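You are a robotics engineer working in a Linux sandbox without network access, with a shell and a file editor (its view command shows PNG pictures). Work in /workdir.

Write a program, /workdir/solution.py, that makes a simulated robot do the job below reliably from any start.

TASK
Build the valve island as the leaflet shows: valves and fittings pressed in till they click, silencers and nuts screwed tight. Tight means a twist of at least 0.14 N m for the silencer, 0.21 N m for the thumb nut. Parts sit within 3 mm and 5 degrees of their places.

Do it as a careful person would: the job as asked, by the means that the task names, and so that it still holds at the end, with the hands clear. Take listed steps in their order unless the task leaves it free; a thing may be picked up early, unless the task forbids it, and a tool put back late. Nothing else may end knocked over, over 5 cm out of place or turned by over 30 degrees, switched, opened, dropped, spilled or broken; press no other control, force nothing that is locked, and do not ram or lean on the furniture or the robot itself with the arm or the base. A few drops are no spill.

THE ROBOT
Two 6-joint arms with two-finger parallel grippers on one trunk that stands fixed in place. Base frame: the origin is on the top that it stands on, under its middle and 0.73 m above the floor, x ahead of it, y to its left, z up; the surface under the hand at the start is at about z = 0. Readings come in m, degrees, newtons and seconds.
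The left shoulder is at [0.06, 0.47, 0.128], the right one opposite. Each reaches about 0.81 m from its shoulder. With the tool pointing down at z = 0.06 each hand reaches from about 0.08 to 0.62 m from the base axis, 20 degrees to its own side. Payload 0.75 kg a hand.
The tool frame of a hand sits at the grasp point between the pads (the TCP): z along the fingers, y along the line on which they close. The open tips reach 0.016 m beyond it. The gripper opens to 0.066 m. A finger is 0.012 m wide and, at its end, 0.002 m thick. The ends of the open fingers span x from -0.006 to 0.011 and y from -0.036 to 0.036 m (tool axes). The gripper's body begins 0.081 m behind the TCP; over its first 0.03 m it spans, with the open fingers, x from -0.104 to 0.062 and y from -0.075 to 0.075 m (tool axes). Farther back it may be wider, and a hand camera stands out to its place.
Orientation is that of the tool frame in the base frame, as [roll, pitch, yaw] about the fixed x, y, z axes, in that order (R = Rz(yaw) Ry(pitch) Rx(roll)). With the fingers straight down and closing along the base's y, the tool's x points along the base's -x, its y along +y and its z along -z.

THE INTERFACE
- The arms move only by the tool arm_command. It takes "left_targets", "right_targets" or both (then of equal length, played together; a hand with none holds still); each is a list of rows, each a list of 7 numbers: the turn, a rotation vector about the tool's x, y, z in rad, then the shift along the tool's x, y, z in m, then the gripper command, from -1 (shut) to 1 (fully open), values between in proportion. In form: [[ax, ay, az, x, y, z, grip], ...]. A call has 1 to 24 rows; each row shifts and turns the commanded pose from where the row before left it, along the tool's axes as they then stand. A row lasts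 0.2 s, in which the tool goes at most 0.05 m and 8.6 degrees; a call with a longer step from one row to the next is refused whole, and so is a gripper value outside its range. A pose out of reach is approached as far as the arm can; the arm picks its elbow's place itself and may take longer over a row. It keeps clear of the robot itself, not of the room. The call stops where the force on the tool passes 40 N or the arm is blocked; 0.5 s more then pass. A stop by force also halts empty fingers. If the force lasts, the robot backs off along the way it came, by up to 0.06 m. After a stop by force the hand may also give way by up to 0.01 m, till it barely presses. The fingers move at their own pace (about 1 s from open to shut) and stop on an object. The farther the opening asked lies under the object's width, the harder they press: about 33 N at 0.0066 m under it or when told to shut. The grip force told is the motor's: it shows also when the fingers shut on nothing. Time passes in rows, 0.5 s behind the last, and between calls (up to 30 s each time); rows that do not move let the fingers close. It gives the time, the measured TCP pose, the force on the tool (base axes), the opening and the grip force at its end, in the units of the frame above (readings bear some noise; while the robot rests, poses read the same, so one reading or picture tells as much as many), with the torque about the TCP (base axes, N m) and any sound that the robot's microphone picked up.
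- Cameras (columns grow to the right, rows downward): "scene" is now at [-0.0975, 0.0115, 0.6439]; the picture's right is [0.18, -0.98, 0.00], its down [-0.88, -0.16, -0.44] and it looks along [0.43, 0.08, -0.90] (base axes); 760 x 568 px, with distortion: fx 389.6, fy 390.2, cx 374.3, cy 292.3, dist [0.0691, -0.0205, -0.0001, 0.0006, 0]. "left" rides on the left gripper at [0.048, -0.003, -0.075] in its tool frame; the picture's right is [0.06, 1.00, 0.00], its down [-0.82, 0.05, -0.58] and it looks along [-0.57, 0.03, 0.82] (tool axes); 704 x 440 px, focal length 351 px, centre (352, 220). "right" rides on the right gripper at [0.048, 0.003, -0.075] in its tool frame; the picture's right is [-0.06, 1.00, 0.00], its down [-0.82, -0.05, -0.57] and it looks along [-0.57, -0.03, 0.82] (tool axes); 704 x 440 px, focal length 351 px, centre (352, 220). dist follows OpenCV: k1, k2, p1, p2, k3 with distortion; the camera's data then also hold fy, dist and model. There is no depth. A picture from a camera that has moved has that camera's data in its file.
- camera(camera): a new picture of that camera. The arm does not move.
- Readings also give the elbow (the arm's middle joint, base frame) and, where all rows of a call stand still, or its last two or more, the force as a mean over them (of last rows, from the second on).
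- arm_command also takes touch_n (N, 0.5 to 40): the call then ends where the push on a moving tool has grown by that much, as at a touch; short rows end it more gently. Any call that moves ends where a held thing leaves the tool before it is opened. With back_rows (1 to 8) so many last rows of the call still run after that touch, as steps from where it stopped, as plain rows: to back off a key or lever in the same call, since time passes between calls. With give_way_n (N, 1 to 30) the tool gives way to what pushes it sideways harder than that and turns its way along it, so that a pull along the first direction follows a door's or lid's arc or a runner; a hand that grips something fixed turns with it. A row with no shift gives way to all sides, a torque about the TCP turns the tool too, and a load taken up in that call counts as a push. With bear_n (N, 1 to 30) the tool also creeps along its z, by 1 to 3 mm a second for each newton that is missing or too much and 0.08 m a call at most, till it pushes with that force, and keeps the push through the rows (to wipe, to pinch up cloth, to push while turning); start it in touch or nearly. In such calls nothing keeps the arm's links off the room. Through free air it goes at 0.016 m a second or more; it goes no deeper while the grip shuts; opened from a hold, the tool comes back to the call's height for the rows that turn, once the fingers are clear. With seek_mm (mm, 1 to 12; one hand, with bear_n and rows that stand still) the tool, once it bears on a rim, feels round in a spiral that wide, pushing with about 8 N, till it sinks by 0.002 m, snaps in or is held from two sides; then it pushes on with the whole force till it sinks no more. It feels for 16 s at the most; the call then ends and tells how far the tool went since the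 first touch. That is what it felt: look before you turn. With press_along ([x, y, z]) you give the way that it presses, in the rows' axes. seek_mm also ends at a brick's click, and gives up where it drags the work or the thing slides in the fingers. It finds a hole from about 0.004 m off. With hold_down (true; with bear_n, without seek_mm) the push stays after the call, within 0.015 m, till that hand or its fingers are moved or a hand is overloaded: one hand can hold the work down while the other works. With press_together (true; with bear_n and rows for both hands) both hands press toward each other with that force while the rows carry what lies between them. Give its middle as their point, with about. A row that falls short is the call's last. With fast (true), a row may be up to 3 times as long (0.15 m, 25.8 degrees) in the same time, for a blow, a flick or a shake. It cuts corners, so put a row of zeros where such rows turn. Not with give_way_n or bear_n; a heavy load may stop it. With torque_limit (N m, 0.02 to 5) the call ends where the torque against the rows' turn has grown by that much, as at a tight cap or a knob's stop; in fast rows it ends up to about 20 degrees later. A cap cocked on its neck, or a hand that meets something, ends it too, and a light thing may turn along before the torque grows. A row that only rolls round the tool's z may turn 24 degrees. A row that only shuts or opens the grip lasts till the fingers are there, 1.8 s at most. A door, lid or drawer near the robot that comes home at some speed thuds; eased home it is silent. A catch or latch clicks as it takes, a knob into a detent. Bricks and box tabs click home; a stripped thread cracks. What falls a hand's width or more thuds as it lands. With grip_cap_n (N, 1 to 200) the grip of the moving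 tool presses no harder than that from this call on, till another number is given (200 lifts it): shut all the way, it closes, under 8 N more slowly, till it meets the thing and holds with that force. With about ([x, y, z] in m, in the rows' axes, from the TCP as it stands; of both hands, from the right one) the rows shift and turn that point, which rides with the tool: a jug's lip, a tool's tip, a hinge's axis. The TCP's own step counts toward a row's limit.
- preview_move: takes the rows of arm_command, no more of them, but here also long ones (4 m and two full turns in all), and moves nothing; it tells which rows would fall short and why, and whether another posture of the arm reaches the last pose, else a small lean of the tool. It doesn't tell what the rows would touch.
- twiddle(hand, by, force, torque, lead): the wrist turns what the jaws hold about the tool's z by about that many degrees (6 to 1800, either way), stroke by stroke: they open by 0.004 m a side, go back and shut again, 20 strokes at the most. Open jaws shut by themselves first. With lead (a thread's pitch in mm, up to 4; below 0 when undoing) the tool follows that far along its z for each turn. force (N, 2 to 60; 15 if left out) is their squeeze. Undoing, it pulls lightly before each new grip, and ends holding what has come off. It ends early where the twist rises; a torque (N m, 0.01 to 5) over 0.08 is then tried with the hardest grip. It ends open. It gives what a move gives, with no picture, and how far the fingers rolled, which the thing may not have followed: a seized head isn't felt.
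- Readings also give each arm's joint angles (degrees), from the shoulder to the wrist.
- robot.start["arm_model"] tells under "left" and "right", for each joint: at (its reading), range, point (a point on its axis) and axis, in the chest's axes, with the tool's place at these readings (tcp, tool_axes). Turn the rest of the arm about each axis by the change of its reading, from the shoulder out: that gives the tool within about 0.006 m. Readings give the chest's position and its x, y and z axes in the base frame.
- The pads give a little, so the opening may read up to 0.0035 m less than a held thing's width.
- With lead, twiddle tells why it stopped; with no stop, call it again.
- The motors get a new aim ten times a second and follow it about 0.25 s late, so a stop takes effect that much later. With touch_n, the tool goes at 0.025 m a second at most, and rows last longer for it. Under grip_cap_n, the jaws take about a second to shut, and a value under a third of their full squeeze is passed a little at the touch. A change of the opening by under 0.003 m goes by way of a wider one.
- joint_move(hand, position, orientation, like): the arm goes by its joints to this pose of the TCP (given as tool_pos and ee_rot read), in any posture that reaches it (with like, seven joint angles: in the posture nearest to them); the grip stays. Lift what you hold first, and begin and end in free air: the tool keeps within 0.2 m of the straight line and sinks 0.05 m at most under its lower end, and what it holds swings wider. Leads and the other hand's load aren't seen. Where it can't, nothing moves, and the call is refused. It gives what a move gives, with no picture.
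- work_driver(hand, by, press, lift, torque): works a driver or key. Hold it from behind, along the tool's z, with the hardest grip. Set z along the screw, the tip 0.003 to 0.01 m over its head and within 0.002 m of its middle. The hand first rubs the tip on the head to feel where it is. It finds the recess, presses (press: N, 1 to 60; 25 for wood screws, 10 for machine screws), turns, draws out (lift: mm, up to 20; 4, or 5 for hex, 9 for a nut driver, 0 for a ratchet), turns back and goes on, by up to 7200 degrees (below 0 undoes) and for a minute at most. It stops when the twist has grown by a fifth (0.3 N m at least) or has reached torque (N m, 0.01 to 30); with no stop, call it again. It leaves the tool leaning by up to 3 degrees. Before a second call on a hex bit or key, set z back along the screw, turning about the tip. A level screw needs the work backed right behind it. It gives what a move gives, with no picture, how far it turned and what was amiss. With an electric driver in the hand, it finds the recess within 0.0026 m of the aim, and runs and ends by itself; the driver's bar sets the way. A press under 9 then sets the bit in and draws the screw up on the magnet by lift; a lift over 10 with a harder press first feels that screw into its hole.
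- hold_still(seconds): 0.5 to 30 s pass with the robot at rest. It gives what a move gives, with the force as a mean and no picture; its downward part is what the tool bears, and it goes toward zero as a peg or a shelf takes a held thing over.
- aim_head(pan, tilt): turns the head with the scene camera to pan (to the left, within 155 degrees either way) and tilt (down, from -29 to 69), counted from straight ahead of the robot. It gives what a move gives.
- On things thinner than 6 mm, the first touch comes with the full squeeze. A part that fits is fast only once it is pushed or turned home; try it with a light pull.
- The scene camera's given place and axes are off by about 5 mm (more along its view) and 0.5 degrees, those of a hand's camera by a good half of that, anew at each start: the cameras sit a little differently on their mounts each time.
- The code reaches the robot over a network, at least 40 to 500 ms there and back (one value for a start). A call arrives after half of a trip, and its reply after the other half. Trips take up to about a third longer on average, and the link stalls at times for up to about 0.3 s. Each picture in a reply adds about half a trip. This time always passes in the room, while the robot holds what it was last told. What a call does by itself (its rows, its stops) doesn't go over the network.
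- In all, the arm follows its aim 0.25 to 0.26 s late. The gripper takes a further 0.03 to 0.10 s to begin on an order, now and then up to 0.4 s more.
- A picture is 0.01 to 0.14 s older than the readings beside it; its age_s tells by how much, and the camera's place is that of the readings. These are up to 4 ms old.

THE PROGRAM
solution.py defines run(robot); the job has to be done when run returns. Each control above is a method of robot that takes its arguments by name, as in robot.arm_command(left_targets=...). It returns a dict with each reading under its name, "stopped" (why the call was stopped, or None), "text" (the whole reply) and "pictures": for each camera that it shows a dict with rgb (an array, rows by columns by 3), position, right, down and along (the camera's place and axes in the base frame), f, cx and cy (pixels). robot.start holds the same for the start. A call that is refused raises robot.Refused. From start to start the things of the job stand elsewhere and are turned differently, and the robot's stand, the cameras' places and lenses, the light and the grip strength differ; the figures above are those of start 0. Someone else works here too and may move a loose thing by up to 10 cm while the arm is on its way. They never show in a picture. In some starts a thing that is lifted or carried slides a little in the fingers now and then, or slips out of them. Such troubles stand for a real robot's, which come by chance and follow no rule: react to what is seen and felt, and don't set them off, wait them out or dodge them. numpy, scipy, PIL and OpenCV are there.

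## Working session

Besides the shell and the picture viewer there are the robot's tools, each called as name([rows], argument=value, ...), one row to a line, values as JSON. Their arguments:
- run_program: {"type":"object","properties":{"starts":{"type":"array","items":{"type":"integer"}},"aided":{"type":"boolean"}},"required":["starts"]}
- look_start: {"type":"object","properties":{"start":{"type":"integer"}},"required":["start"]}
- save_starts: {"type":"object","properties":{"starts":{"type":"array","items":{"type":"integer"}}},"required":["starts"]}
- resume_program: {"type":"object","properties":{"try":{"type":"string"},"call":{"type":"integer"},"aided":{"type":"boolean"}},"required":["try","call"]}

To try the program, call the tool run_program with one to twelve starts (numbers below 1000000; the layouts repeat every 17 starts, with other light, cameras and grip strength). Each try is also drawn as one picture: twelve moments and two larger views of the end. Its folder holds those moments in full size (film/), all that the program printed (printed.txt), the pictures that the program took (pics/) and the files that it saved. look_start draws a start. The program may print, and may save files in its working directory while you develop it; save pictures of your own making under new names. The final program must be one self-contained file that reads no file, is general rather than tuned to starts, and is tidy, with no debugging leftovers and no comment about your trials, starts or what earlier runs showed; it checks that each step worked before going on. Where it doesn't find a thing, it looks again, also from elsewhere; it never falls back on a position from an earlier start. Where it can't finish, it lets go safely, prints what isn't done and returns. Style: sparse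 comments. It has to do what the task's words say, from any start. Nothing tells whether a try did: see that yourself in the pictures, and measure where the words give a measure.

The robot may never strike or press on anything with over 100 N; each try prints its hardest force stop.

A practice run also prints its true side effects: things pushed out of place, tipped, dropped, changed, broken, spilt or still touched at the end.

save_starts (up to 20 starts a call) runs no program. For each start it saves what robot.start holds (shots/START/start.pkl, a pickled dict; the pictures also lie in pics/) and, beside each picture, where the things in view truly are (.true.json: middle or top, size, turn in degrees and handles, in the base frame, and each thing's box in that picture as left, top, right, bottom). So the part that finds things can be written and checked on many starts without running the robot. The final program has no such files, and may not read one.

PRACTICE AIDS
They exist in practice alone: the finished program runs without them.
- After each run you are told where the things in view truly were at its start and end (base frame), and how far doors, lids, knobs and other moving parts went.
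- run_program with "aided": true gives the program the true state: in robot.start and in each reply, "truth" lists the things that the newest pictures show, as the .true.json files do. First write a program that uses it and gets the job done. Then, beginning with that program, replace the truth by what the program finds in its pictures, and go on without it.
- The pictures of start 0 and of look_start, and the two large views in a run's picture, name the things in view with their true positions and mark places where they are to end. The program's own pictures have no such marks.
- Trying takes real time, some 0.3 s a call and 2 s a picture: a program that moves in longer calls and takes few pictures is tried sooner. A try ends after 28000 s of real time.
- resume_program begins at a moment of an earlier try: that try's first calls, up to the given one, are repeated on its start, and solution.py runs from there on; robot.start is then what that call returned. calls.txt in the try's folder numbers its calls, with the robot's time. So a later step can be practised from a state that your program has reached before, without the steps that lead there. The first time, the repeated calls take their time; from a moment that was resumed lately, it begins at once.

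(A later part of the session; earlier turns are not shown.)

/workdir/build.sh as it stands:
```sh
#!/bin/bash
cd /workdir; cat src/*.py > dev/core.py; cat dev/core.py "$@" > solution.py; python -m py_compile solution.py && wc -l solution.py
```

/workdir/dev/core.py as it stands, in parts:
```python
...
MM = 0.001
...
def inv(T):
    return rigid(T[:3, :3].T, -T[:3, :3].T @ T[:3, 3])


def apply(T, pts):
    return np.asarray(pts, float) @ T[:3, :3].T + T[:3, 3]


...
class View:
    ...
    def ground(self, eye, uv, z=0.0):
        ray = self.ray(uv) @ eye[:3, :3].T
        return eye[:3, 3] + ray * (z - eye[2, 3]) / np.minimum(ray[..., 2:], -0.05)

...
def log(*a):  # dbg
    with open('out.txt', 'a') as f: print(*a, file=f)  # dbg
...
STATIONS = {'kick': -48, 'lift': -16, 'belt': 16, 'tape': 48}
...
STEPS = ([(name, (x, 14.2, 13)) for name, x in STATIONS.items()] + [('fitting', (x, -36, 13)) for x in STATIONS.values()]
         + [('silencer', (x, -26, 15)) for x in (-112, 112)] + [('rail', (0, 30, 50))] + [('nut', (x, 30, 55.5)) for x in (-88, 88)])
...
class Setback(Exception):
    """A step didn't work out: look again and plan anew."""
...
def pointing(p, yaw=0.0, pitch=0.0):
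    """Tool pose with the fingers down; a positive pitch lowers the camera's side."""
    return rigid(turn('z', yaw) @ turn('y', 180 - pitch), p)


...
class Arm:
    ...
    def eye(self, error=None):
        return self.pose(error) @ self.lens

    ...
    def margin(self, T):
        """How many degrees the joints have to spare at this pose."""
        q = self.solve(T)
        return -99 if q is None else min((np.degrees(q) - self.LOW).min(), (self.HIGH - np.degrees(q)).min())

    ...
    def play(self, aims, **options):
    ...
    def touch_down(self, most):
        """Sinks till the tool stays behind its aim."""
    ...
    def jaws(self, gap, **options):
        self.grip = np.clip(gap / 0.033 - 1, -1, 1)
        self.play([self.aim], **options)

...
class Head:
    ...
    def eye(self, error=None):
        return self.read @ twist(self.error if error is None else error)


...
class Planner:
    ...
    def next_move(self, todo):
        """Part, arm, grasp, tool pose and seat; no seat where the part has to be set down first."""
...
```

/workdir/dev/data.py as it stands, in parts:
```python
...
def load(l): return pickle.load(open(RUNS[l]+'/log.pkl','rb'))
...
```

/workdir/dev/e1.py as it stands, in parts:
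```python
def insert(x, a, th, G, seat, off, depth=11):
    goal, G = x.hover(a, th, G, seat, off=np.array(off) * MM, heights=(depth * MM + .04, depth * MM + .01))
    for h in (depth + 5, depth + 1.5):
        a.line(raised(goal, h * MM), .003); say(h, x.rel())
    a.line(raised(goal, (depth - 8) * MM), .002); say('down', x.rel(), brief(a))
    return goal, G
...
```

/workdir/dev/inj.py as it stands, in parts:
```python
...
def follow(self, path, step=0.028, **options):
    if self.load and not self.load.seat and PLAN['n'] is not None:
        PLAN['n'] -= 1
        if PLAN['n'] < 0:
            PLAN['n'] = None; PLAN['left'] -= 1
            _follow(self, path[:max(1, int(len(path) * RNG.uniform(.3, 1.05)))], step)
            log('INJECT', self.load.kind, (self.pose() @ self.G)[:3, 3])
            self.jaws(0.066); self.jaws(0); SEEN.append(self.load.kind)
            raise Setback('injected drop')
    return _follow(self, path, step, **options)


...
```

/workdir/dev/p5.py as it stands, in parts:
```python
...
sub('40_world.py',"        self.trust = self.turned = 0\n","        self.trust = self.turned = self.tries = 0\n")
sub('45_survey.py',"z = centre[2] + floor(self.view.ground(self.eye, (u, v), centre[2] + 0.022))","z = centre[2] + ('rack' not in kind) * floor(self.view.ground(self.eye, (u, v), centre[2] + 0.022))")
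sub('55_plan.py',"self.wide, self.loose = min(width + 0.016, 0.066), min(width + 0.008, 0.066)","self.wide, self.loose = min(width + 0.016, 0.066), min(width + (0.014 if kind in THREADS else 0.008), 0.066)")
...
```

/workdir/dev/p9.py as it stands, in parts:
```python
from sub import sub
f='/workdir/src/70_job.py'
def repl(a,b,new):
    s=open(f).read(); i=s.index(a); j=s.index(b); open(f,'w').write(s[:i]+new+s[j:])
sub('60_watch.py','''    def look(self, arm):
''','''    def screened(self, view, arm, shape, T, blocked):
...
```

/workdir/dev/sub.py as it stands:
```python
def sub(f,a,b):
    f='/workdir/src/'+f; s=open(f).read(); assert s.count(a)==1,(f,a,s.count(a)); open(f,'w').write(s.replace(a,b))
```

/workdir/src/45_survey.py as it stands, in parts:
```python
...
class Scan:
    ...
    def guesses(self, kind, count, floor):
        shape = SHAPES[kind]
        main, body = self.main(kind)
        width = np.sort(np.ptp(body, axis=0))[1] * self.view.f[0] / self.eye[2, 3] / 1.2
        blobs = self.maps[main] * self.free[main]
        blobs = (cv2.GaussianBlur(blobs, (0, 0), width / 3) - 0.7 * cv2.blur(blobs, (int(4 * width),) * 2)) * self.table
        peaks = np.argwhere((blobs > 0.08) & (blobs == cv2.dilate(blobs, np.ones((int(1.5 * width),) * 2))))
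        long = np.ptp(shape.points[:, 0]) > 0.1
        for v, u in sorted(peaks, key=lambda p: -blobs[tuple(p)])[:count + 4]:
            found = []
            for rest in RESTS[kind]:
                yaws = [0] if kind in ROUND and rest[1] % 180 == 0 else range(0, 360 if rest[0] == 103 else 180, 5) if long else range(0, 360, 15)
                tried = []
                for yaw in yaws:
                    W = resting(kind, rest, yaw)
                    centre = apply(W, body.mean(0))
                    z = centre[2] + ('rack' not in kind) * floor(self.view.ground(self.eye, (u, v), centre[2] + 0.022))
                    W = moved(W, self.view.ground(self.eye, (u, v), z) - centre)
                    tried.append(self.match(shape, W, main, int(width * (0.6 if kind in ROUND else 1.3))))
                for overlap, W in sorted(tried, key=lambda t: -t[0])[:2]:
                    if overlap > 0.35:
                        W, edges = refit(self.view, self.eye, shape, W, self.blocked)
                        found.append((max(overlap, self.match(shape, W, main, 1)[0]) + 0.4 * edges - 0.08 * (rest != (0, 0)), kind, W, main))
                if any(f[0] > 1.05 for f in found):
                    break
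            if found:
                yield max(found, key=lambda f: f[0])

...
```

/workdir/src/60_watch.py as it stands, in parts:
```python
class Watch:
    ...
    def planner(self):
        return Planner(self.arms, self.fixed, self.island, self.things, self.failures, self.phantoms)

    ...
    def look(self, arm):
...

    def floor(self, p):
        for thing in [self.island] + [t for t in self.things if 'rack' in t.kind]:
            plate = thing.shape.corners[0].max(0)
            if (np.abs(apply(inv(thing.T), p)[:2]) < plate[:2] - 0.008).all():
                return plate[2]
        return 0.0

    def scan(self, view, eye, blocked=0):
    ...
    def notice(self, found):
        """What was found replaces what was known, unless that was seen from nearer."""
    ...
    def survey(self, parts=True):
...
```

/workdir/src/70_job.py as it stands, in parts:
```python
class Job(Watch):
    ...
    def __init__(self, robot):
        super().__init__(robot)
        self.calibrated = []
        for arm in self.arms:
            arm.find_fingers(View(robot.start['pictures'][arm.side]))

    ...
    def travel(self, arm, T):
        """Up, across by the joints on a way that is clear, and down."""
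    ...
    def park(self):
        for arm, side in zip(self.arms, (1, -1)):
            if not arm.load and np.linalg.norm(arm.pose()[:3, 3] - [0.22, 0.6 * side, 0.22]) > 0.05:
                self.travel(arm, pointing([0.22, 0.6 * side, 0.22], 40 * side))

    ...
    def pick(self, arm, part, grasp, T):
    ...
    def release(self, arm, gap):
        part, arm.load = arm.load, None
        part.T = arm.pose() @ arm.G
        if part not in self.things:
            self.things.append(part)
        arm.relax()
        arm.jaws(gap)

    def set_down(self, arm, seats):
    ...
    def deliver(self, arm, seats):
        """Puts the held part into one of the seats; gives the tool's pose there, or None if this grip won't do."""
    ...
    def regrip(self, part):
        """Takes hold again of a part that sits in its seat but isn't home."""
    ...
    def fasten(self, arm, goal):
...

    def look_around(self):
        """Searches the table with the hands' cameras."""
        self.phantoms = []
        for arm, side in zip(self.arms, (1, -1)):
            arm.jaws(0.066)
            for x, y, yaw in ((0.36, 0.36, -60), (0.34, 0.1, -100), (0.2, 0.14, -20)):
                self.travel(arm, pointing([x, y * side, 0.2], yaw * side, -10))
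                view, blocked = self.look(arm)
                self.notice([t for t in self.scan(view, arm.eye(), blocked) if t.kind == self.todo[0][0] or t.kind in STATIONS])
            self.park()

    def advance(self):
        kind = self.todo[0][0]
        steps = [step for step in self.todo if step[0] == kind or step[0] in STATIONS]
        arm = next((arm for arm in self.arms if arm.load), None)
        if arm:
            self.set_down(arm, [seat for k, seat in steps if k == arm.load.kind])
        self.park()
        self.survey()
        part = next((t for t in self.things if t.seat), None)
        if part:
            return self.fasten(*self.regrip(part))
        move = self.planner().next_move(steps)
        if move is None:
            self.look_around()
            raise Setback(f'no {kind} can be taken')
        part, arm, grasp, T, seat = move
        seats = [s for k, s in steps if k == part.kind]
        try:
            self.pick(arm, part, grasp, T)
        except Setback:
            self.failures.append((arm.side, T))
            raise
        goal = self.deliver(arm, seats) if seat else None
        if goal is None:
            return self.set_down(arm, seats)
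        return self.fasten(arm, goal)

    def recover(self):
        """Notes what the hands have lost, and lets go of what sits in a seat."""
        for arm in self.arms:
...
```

```bash
cd /workdir/dev && grep -E "  off |DONE|SETB" ../runs/022_start74/out.txt | tail -36 | sed 's/^ *//' | cut -c1-44 | paste - - - ; sed -n '/def screw/,/def regrip/p' ../src/70_job.py
```

```text
off 300 1.5 -0.2 -0.3 -2.1 1.2 -0.3	DONE silencer (-112, -26, 15) real 932 sim 1	off 165 -0.5 0.8 0.1 0.3 -0.8 0.9
off 165 -1.0 1.0 0.2 -0.6 -0.6 1.5	off 150 -0.6 1.7 0.1 -0.6 -1.9 -0.1	off 150 0.3 -0.2 -0.0 0.5 -1.9 -3.3
off 165 -1.3 0.9 0.2 -1.0 -1.0 2.0	off 165 0.1 0.4 -0.0 -1.0 -0.8 -9.0	off 165 0.9 -0.1 -0.2 -0.7 1.1 0.4
off 165 0.7 0.6 -0.1 -2.8 -0.2 -5.7	off 165 -2.2 0.1 0.4 2.2 -0.4 6.7	DONE silencer (112, -26, 15) real 1185 sim 1
DONE rail (0, 30, 50) real 1251 sim 1406.1	off 300 0.2 -0.9 0.0 -0.0 -0.8 -4.0	off 300 0.2 0.2 -0.0 -0.8 -1.7 -0.1
off 300 0.3 0.6 -0.0 0.5 -1.7 0.6	off 300 0.3 0.8 -0.0 0.1 -2.3 1.5	off 300 0.1 0.9 -0.0 -0.4 -1.9 2.5
off 300 -0.1 -0.1 -0.0 -0.2 -0.3 -0.0	off 300 -0.1 -0.2 -0.0 -0.7 -0.4 0.4	SETBACK the arm was stopped: stopped in row 
off 120 -0.2 0.4 0.0 -1.4 2.9 -3.2	off 90 -0.2 0.4 0.0 -3.8 2.6 0.3	off 75 0.9 -0.1 0.0 -5.3 -1.9 1.0
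DONE nut (-88, 30, 55.5) real 1817 sim 1796.	off 285 -0.6 -1.3 0.2 -6.1 -1.0 2.6	SETBACK the nut is not home
off 300 0.2 0.3 -0.0 -0.2 0.1 -0.4	off 300 -0.1 -0.2 -0.0 -1.8 1.3 -0.2	off 300 -0.0 -0.2 -0.0 -1.7 1.0 -0.8
off 300 0.1 0.1 -0.0 -0.8 0.7 -0.5	off 300 0.1 0.1 -0.0 -1.5 0.8 0.4	off 210 -0.3 0.2 0.0 1.3 2.6 1.3
off 105 0.5 0.6 -0.0 1.1 -0.7 -2.4	SETBACK the manifold is not where it was	DONE nut (88, 30, 55.5) real 2374 sim 2225.6
    def screw(self, arm, part, goal):
        grasp = arm.grasp
        length = THREADS[part.kind][0]
        if not part.turned:
            self.lower(arm, goal, length * MM)
        limit = part.turned + 360 * length / PITCH + 900
        while not self.stroke(arm, part, self.planner().sweep(arm, part, 1)):
            self.release(arm, grasp.loose)
            back = self.planner().sweep(arm, part, -1)
            awkward = part.tries == 1 and part.turned > 500 and any(g.slant < grasp.slant - 12 for _, _, g in self.planner().gives(part, part.seat)[:1])
            if part.turned > limit or back < 30 or awkward:
                return False
            arm.wind(part.T[:3, 3], -back)
            if grasp.slant < 5:
                arm.drag.append(-arm.twist())
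            self.jolted()
            W = raised(self.see_island(arm) @ rigid(None, np.array(part.seat) * MM), max(length - part.turned * PITCH / 360, 0) * MM)
            side = W[:3, :3].T @ arm.pose()[:3, 1]
            goal = W @ rigid(turn('z', np.degrees(np.arctan2(-side[0], side[1])))) @ grasp.T
            # The jaws centre the screw by themselves; each correction would drag the manifold a little.
            off = inv(arm.pose()) @ goal
            log('  off', back, fmt(off))  # dbg
            if (np.abs(off[:3, 3]) > [3.5 * MM, 2.5 * MM, 2 * MM]).any() or off[2, 2] < np.cos(0.03):
                arm.settle(goal, 0.7 * MM, 4)
            self.grip(arm, part, grasp, inv(grasp.T))
            if part.turned < 500:
                arm.push(2)
        return True

    def regrip(self, part):
```

```bash
cd /workdir/dev && cat > /tmp/e.py <<'E'
import sys; sys.path.insert(0,'/workdir/dev')
from sub import sub
sub('45_survey.py', """floor(self.view.ground(self.eye, (u, v), centre[2] + 0.022))""", """floor(*(self.view.ground(self.eye, (u, v), centre[2] + h) for h in (0, 0.022)))""")
sub('60_watch.py', """    def floor(self, p):
        for thing in [self.island] + [t for t in self.things if 'rack' in t.kind]:
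            plate = thing.shape.corners[0].max(0)
            if (np.abs(apply(inv(thing.T), p)[:2]) < plate[:2] - 0.008).all():
""", """    def floor(self, low, high):
        \"\"\"The height of what bears a thing that is either at the low point on the table or at the high one on a plate.\"\"\"
        for thing in [self.island] + [t for t in self.things if 'rack' in t.kind]:
            plate = thing.shape.corners[0].max(0)
            if any((np.abs(apply(inv(thing.T), p)[:2]) < plate[:2] - inset).all() for p, inset in ((low, 0.003), (high, 0.008))):
""")
s=open('/workdir/src/70_job.py').read()
a=s.index("    def look_around(self"); b=s.index("    def advance(self")
s=s[:a]+'''    def look_around(self):
        """Searches the table with the hands' cameras, each time from other sides."""
        self.phantoms = []
        self.searches += 1
        for arm, side in zip(self.arms, (1, -1)):
            arm.jaws(0.066)
            for x, y, yaw in ((0.36, 0.36, -60), (0.34, 0.1, -100), (0.2, 0.14, -20)):
                T = pointing([x, y * side, 0.2], (yaw + 45 * np.sin(2.4 * self.searches - 2.4)) * side, -10)
                if arm.margin(T) > -5:
                    self.travel(arm, T)
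                    view, blocked = self.look(arm)
                    self.notice([t for t in self.scan(view, arm.eye(), blocked) if t.kind in dict(self.due())])
            self.park()

    def due(self):
        """The steps that may be taken now."""
        return [step for step in self.todo if step[0] == self.todo[0][0] or step[0] in STATIONS]

    def unload(self):
        for arm in self.arms:
            if arm.load:
                self.set_down(arm, [seat for kind, seat in self.todo if kind == arm.load.kind])

    def advance(self):
        self.unload()
        self.park()
        self.survey()
        part = next((t for t in self.things if t.seat), None)
        if part:
            return self.fasten(*self.regrip(part))
        move = self.planner().next_move(self.due())
        if move is None:
            self.look_around()
            raise Setback(f'no {self.todo[0][0]} can be taken')
        part, arm, grasp, T, seat = move
        try:
            self.pick(arm, part, grasp, T)
        except Setback:
            self.failures.append((arm.side, T))
            raise
        goal = self.deliver(arm, [s for kind, s in self.todo if kind == part.kind]) if seat else None
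        return self.unload() if goal is None else self.fasten(arm, goal)

    def recover(self):
        """Notes what the hands have lost, and lets go of what sits in a seat."""
        for arm in self.arms:
            if arm.load:
                arm.play([arm.aim] * 4)
                if arm.load.seat:
                    self.release(arm, arm.grasp.loose)
                elif arm.gap < 3.5 * MM:
                    arm.load = None
                    arm.jaws(0.03)

    def let_go(self):
        for arm in self.arms:
            if arm.load:
                arm.touch_down(0.2)
                self.release(arm, arm.grasp.wide)

    def attempt(self, step):
        try:
            self.recover()
            step()
        except (Setback, np.linalg.LinAlgError, cv2.error) as why:
            print(f'Setback: {why}.')
            log('SETBACK', why)  # dbg

    def work(self):
        idle = 0
        while self.todo and idle < 20:
            left = len(self.todo)
            self.attempt(self.advance)
            idle = idle + 1 if len(self.todo) == left else 0
        for step in (self.unload, self.unload, self.let_go, self.park, self.park):
            self.attempt(step)


def run(robot):
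    job = Job(robot)
    job.work()
    print('Not done: ' + ', '.join(kind for kind, _ in job.todo) if job.todo else 'The valve island is built.')
'''
open('/workdir/src/70_job.py','w').write(s)
sub('70_job.py', """        self.calibrated = []
""", """        self.calibrated, self.searches = [], 0
""")
E
python /tmp/e.py && cd .. && ./build.sh && cd dev && python s12.py 73 | tail -4 | cut -c1-200; grep -n "floor\|\.find(" s*.py | cut -c1-80 | head
```

```text
1793 solution.py
240 11 / 11 *(0.16,-0.26,-0) 1.08/0.79 *(0.27,-0.18,-0) 1.03/0.73 *(0.44,-0.17,-0) 0.91/0.62 *(0.55,-0.35,-0) 0.90/0.57
354 10 / 10 *(0.12,-0.02,-0) 1.10/0.81 *(0.31,0.02,7)L 0.95/0.75 *(0.38,-0.04,32)L 0.81/0.61
432 9 / 9 *(0.26,0.10,-0) 1.00/0.71 *(0.38,-0.04,32)L 0.82/0.59
557 8 / 8 *(0.26,0.10,-0) 1.01/0.72 (0.40,-0.05,32)L 0.82/0.58
s6.py:13:    th=sc.find(['long rack','wide rack']+[k for k,_ in STEPS],lambda p:
s8.py:11:        sc=Scan(v,a.eye(),a.shade(v)); DEBUG.clear(); th=sc.find(['long
s9.py:14:            else: th+=[x for x in Scan(v,v.read,np.zeros((v.h,v.w),np.u
```

```bash
cd /workdir && sed -i 's/except (Setback, np.linalg.LinAlgError, cv2.error) as why:/except (Setback, ValueError, cv2.error) as why:/; s/log(.SETBACK., why)  # dbg/log("SETBACK", why, "" if isinstance(why, Setback) else traceback.format_exc())  # dbg/' src/70_job.py && sed -i "s/print(f'Setback: {why}.')/pass/" src/70_job.py && cat > dev/smoke.py <<'E'


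def run(robot):
    job = Job(robot); job.park(); job.survey()
    job.wanted = lambda: ['long rack', 'wide rack'] + [k for k, _ in STEPS]
    job.todo = [s for s in STEPS if s[0] == 'fitting'][:1]
    job.searches = 1
    job.look_around()
    job.work()
    print(job.todo)
E
./build.sh dev/smoke.py
```

```text
1803 solution.py
```

run_program(starts=[89], aided=true)

```text
start 89: the program ran to its end; ended at 214 s after 73 calls; force stops 0; side effects: none; picture: runs/023_start89/film.png
truly, at the start (base frame, m): manifold middle [0.409, -0.01, 0.038], turned -114.0 degrees; clamp rail middle [0.156, 0.101, 0.015], turned 19.0 degrees; kick valve middle [0.203, 0.225, 0.03], turned 27.0 degrees; lift valve middle [0.193, 0.327, 0.03], turned -105.0 degrees; belt valve middle [0.501, 0.207, 0.03], turned 142.0 degrees; tape valve middle [0.329, 0.444, 0.03], turned 63.0 degrees; tube fitting middle [0.534, -0.249, 0.016], turned -36.0 degrees; tube fitting middle [0.53, -0.182, 0.016], turned 175.0 degrees; tube fitting middle [0.273, 0.016, 0.016], turned -36.0 degrees; tube fitting middle [0.467, -0.176, 0.016], turned 166.0 degrees; silencer middle [0.197, 0.01, 0.026], turned 171.0 degrees; silencer middle [0.342, -0.424, 0.026], turned -178.0 degrees; thumb nut middle [0.231, -0.118, 0.014], turned -105.0 degrees; thumb nut middle [0.202, -0.26, 0.014], turned -63.0 degrees; fittings rack middle [0.39, -0.29, 0.01], turned -90.0 degrees; valve rack middle [0.39, 0.28, 0.01], turned -90.0 degrees
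truly, at the end (base frame, m): manifold middle [0.409, -0.01, 0.038], turned -114.0 degrees; clamp rail middle [0.156, 0.101, 0.015], turned 19.0 degrees; kick valve middle [0.203, 0.225, 0.03], turned 27.0 degrees; lift valve middle [0.193, 0.327, 0.03], turned -105.0 degrees; belt valve middle [0.501, 0.207, 0.03], turned 142.0 degrees; tape valve middle [0.329, 0.444, 0.03], turned 63.0 degrees; tube fitting middle [0.534, -0.249, 0.016], turned -36.0 degrees; tube fitting middle [0.53, -0.182, 0.016], turned 175.0 degrees; tube fitting middle [0.396, 0.048, 0.029], turned -29.0 degrees; tube fitting middle [0.467, -0.176, 0.016], turned 166.0 degrees; silencer middle [0.197, 0.01, 0.026], turned 171.0 degrees; silencer middle [0.342, -0.424, 0.026], turned -178.0 degrees; thumb nut middle [0.231, -0.118, 0.014], turned -105.0 degrees; thumb nut middle [0.202, -0.26, 0.014], turned -63.0 degrees; fittings rack middle [0.39, -0.29, 0.01], turned -90.0 degrees; valve rack middle [0.39, 0.28, 0.01], turned -90.0 degrees
[]
```

```bash
cd /workdir/dev && cat > /tmp/e.py <<'E'
import sys; sys.path.insert(0,'/workdir/dev')
from sub import sub
sub('70_job.py', """as why:
            pass
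""", """as why:
            self.trouble = why
""")
sub('70_job.py', "self.calibrated, self.searches = [], 0", "self.calibrated, self.searches, self.trouble = [], 0, None")
sub('70_job.py', """    print('Not done: ' + ', '.join(kind for kind, _ in job.todo) if job.todo else 'The valve island is built.')""",
"""    if job.todo:
        print(f"Not done: {', '.join(kind for kind, _ in job.todo)}. Last trouble: {job.trouble}.")
    else:
        print('The valve island is built.')""")
E
python /tmp/e.py && cd .. && sed -i 's/^RATES = .*/RATES = [0, .25]/' dev/inj.py && sed -i "s/self.jaws(0.066); self.jaws(0); SEEN/self.jaws(0.066); self.play([self.aim] * 3); self.load = None; self.jaws(0.03); SEEN/" dev/inj.py && ./build.sh dev/inj.py
```

```text
1839 solution.py
```

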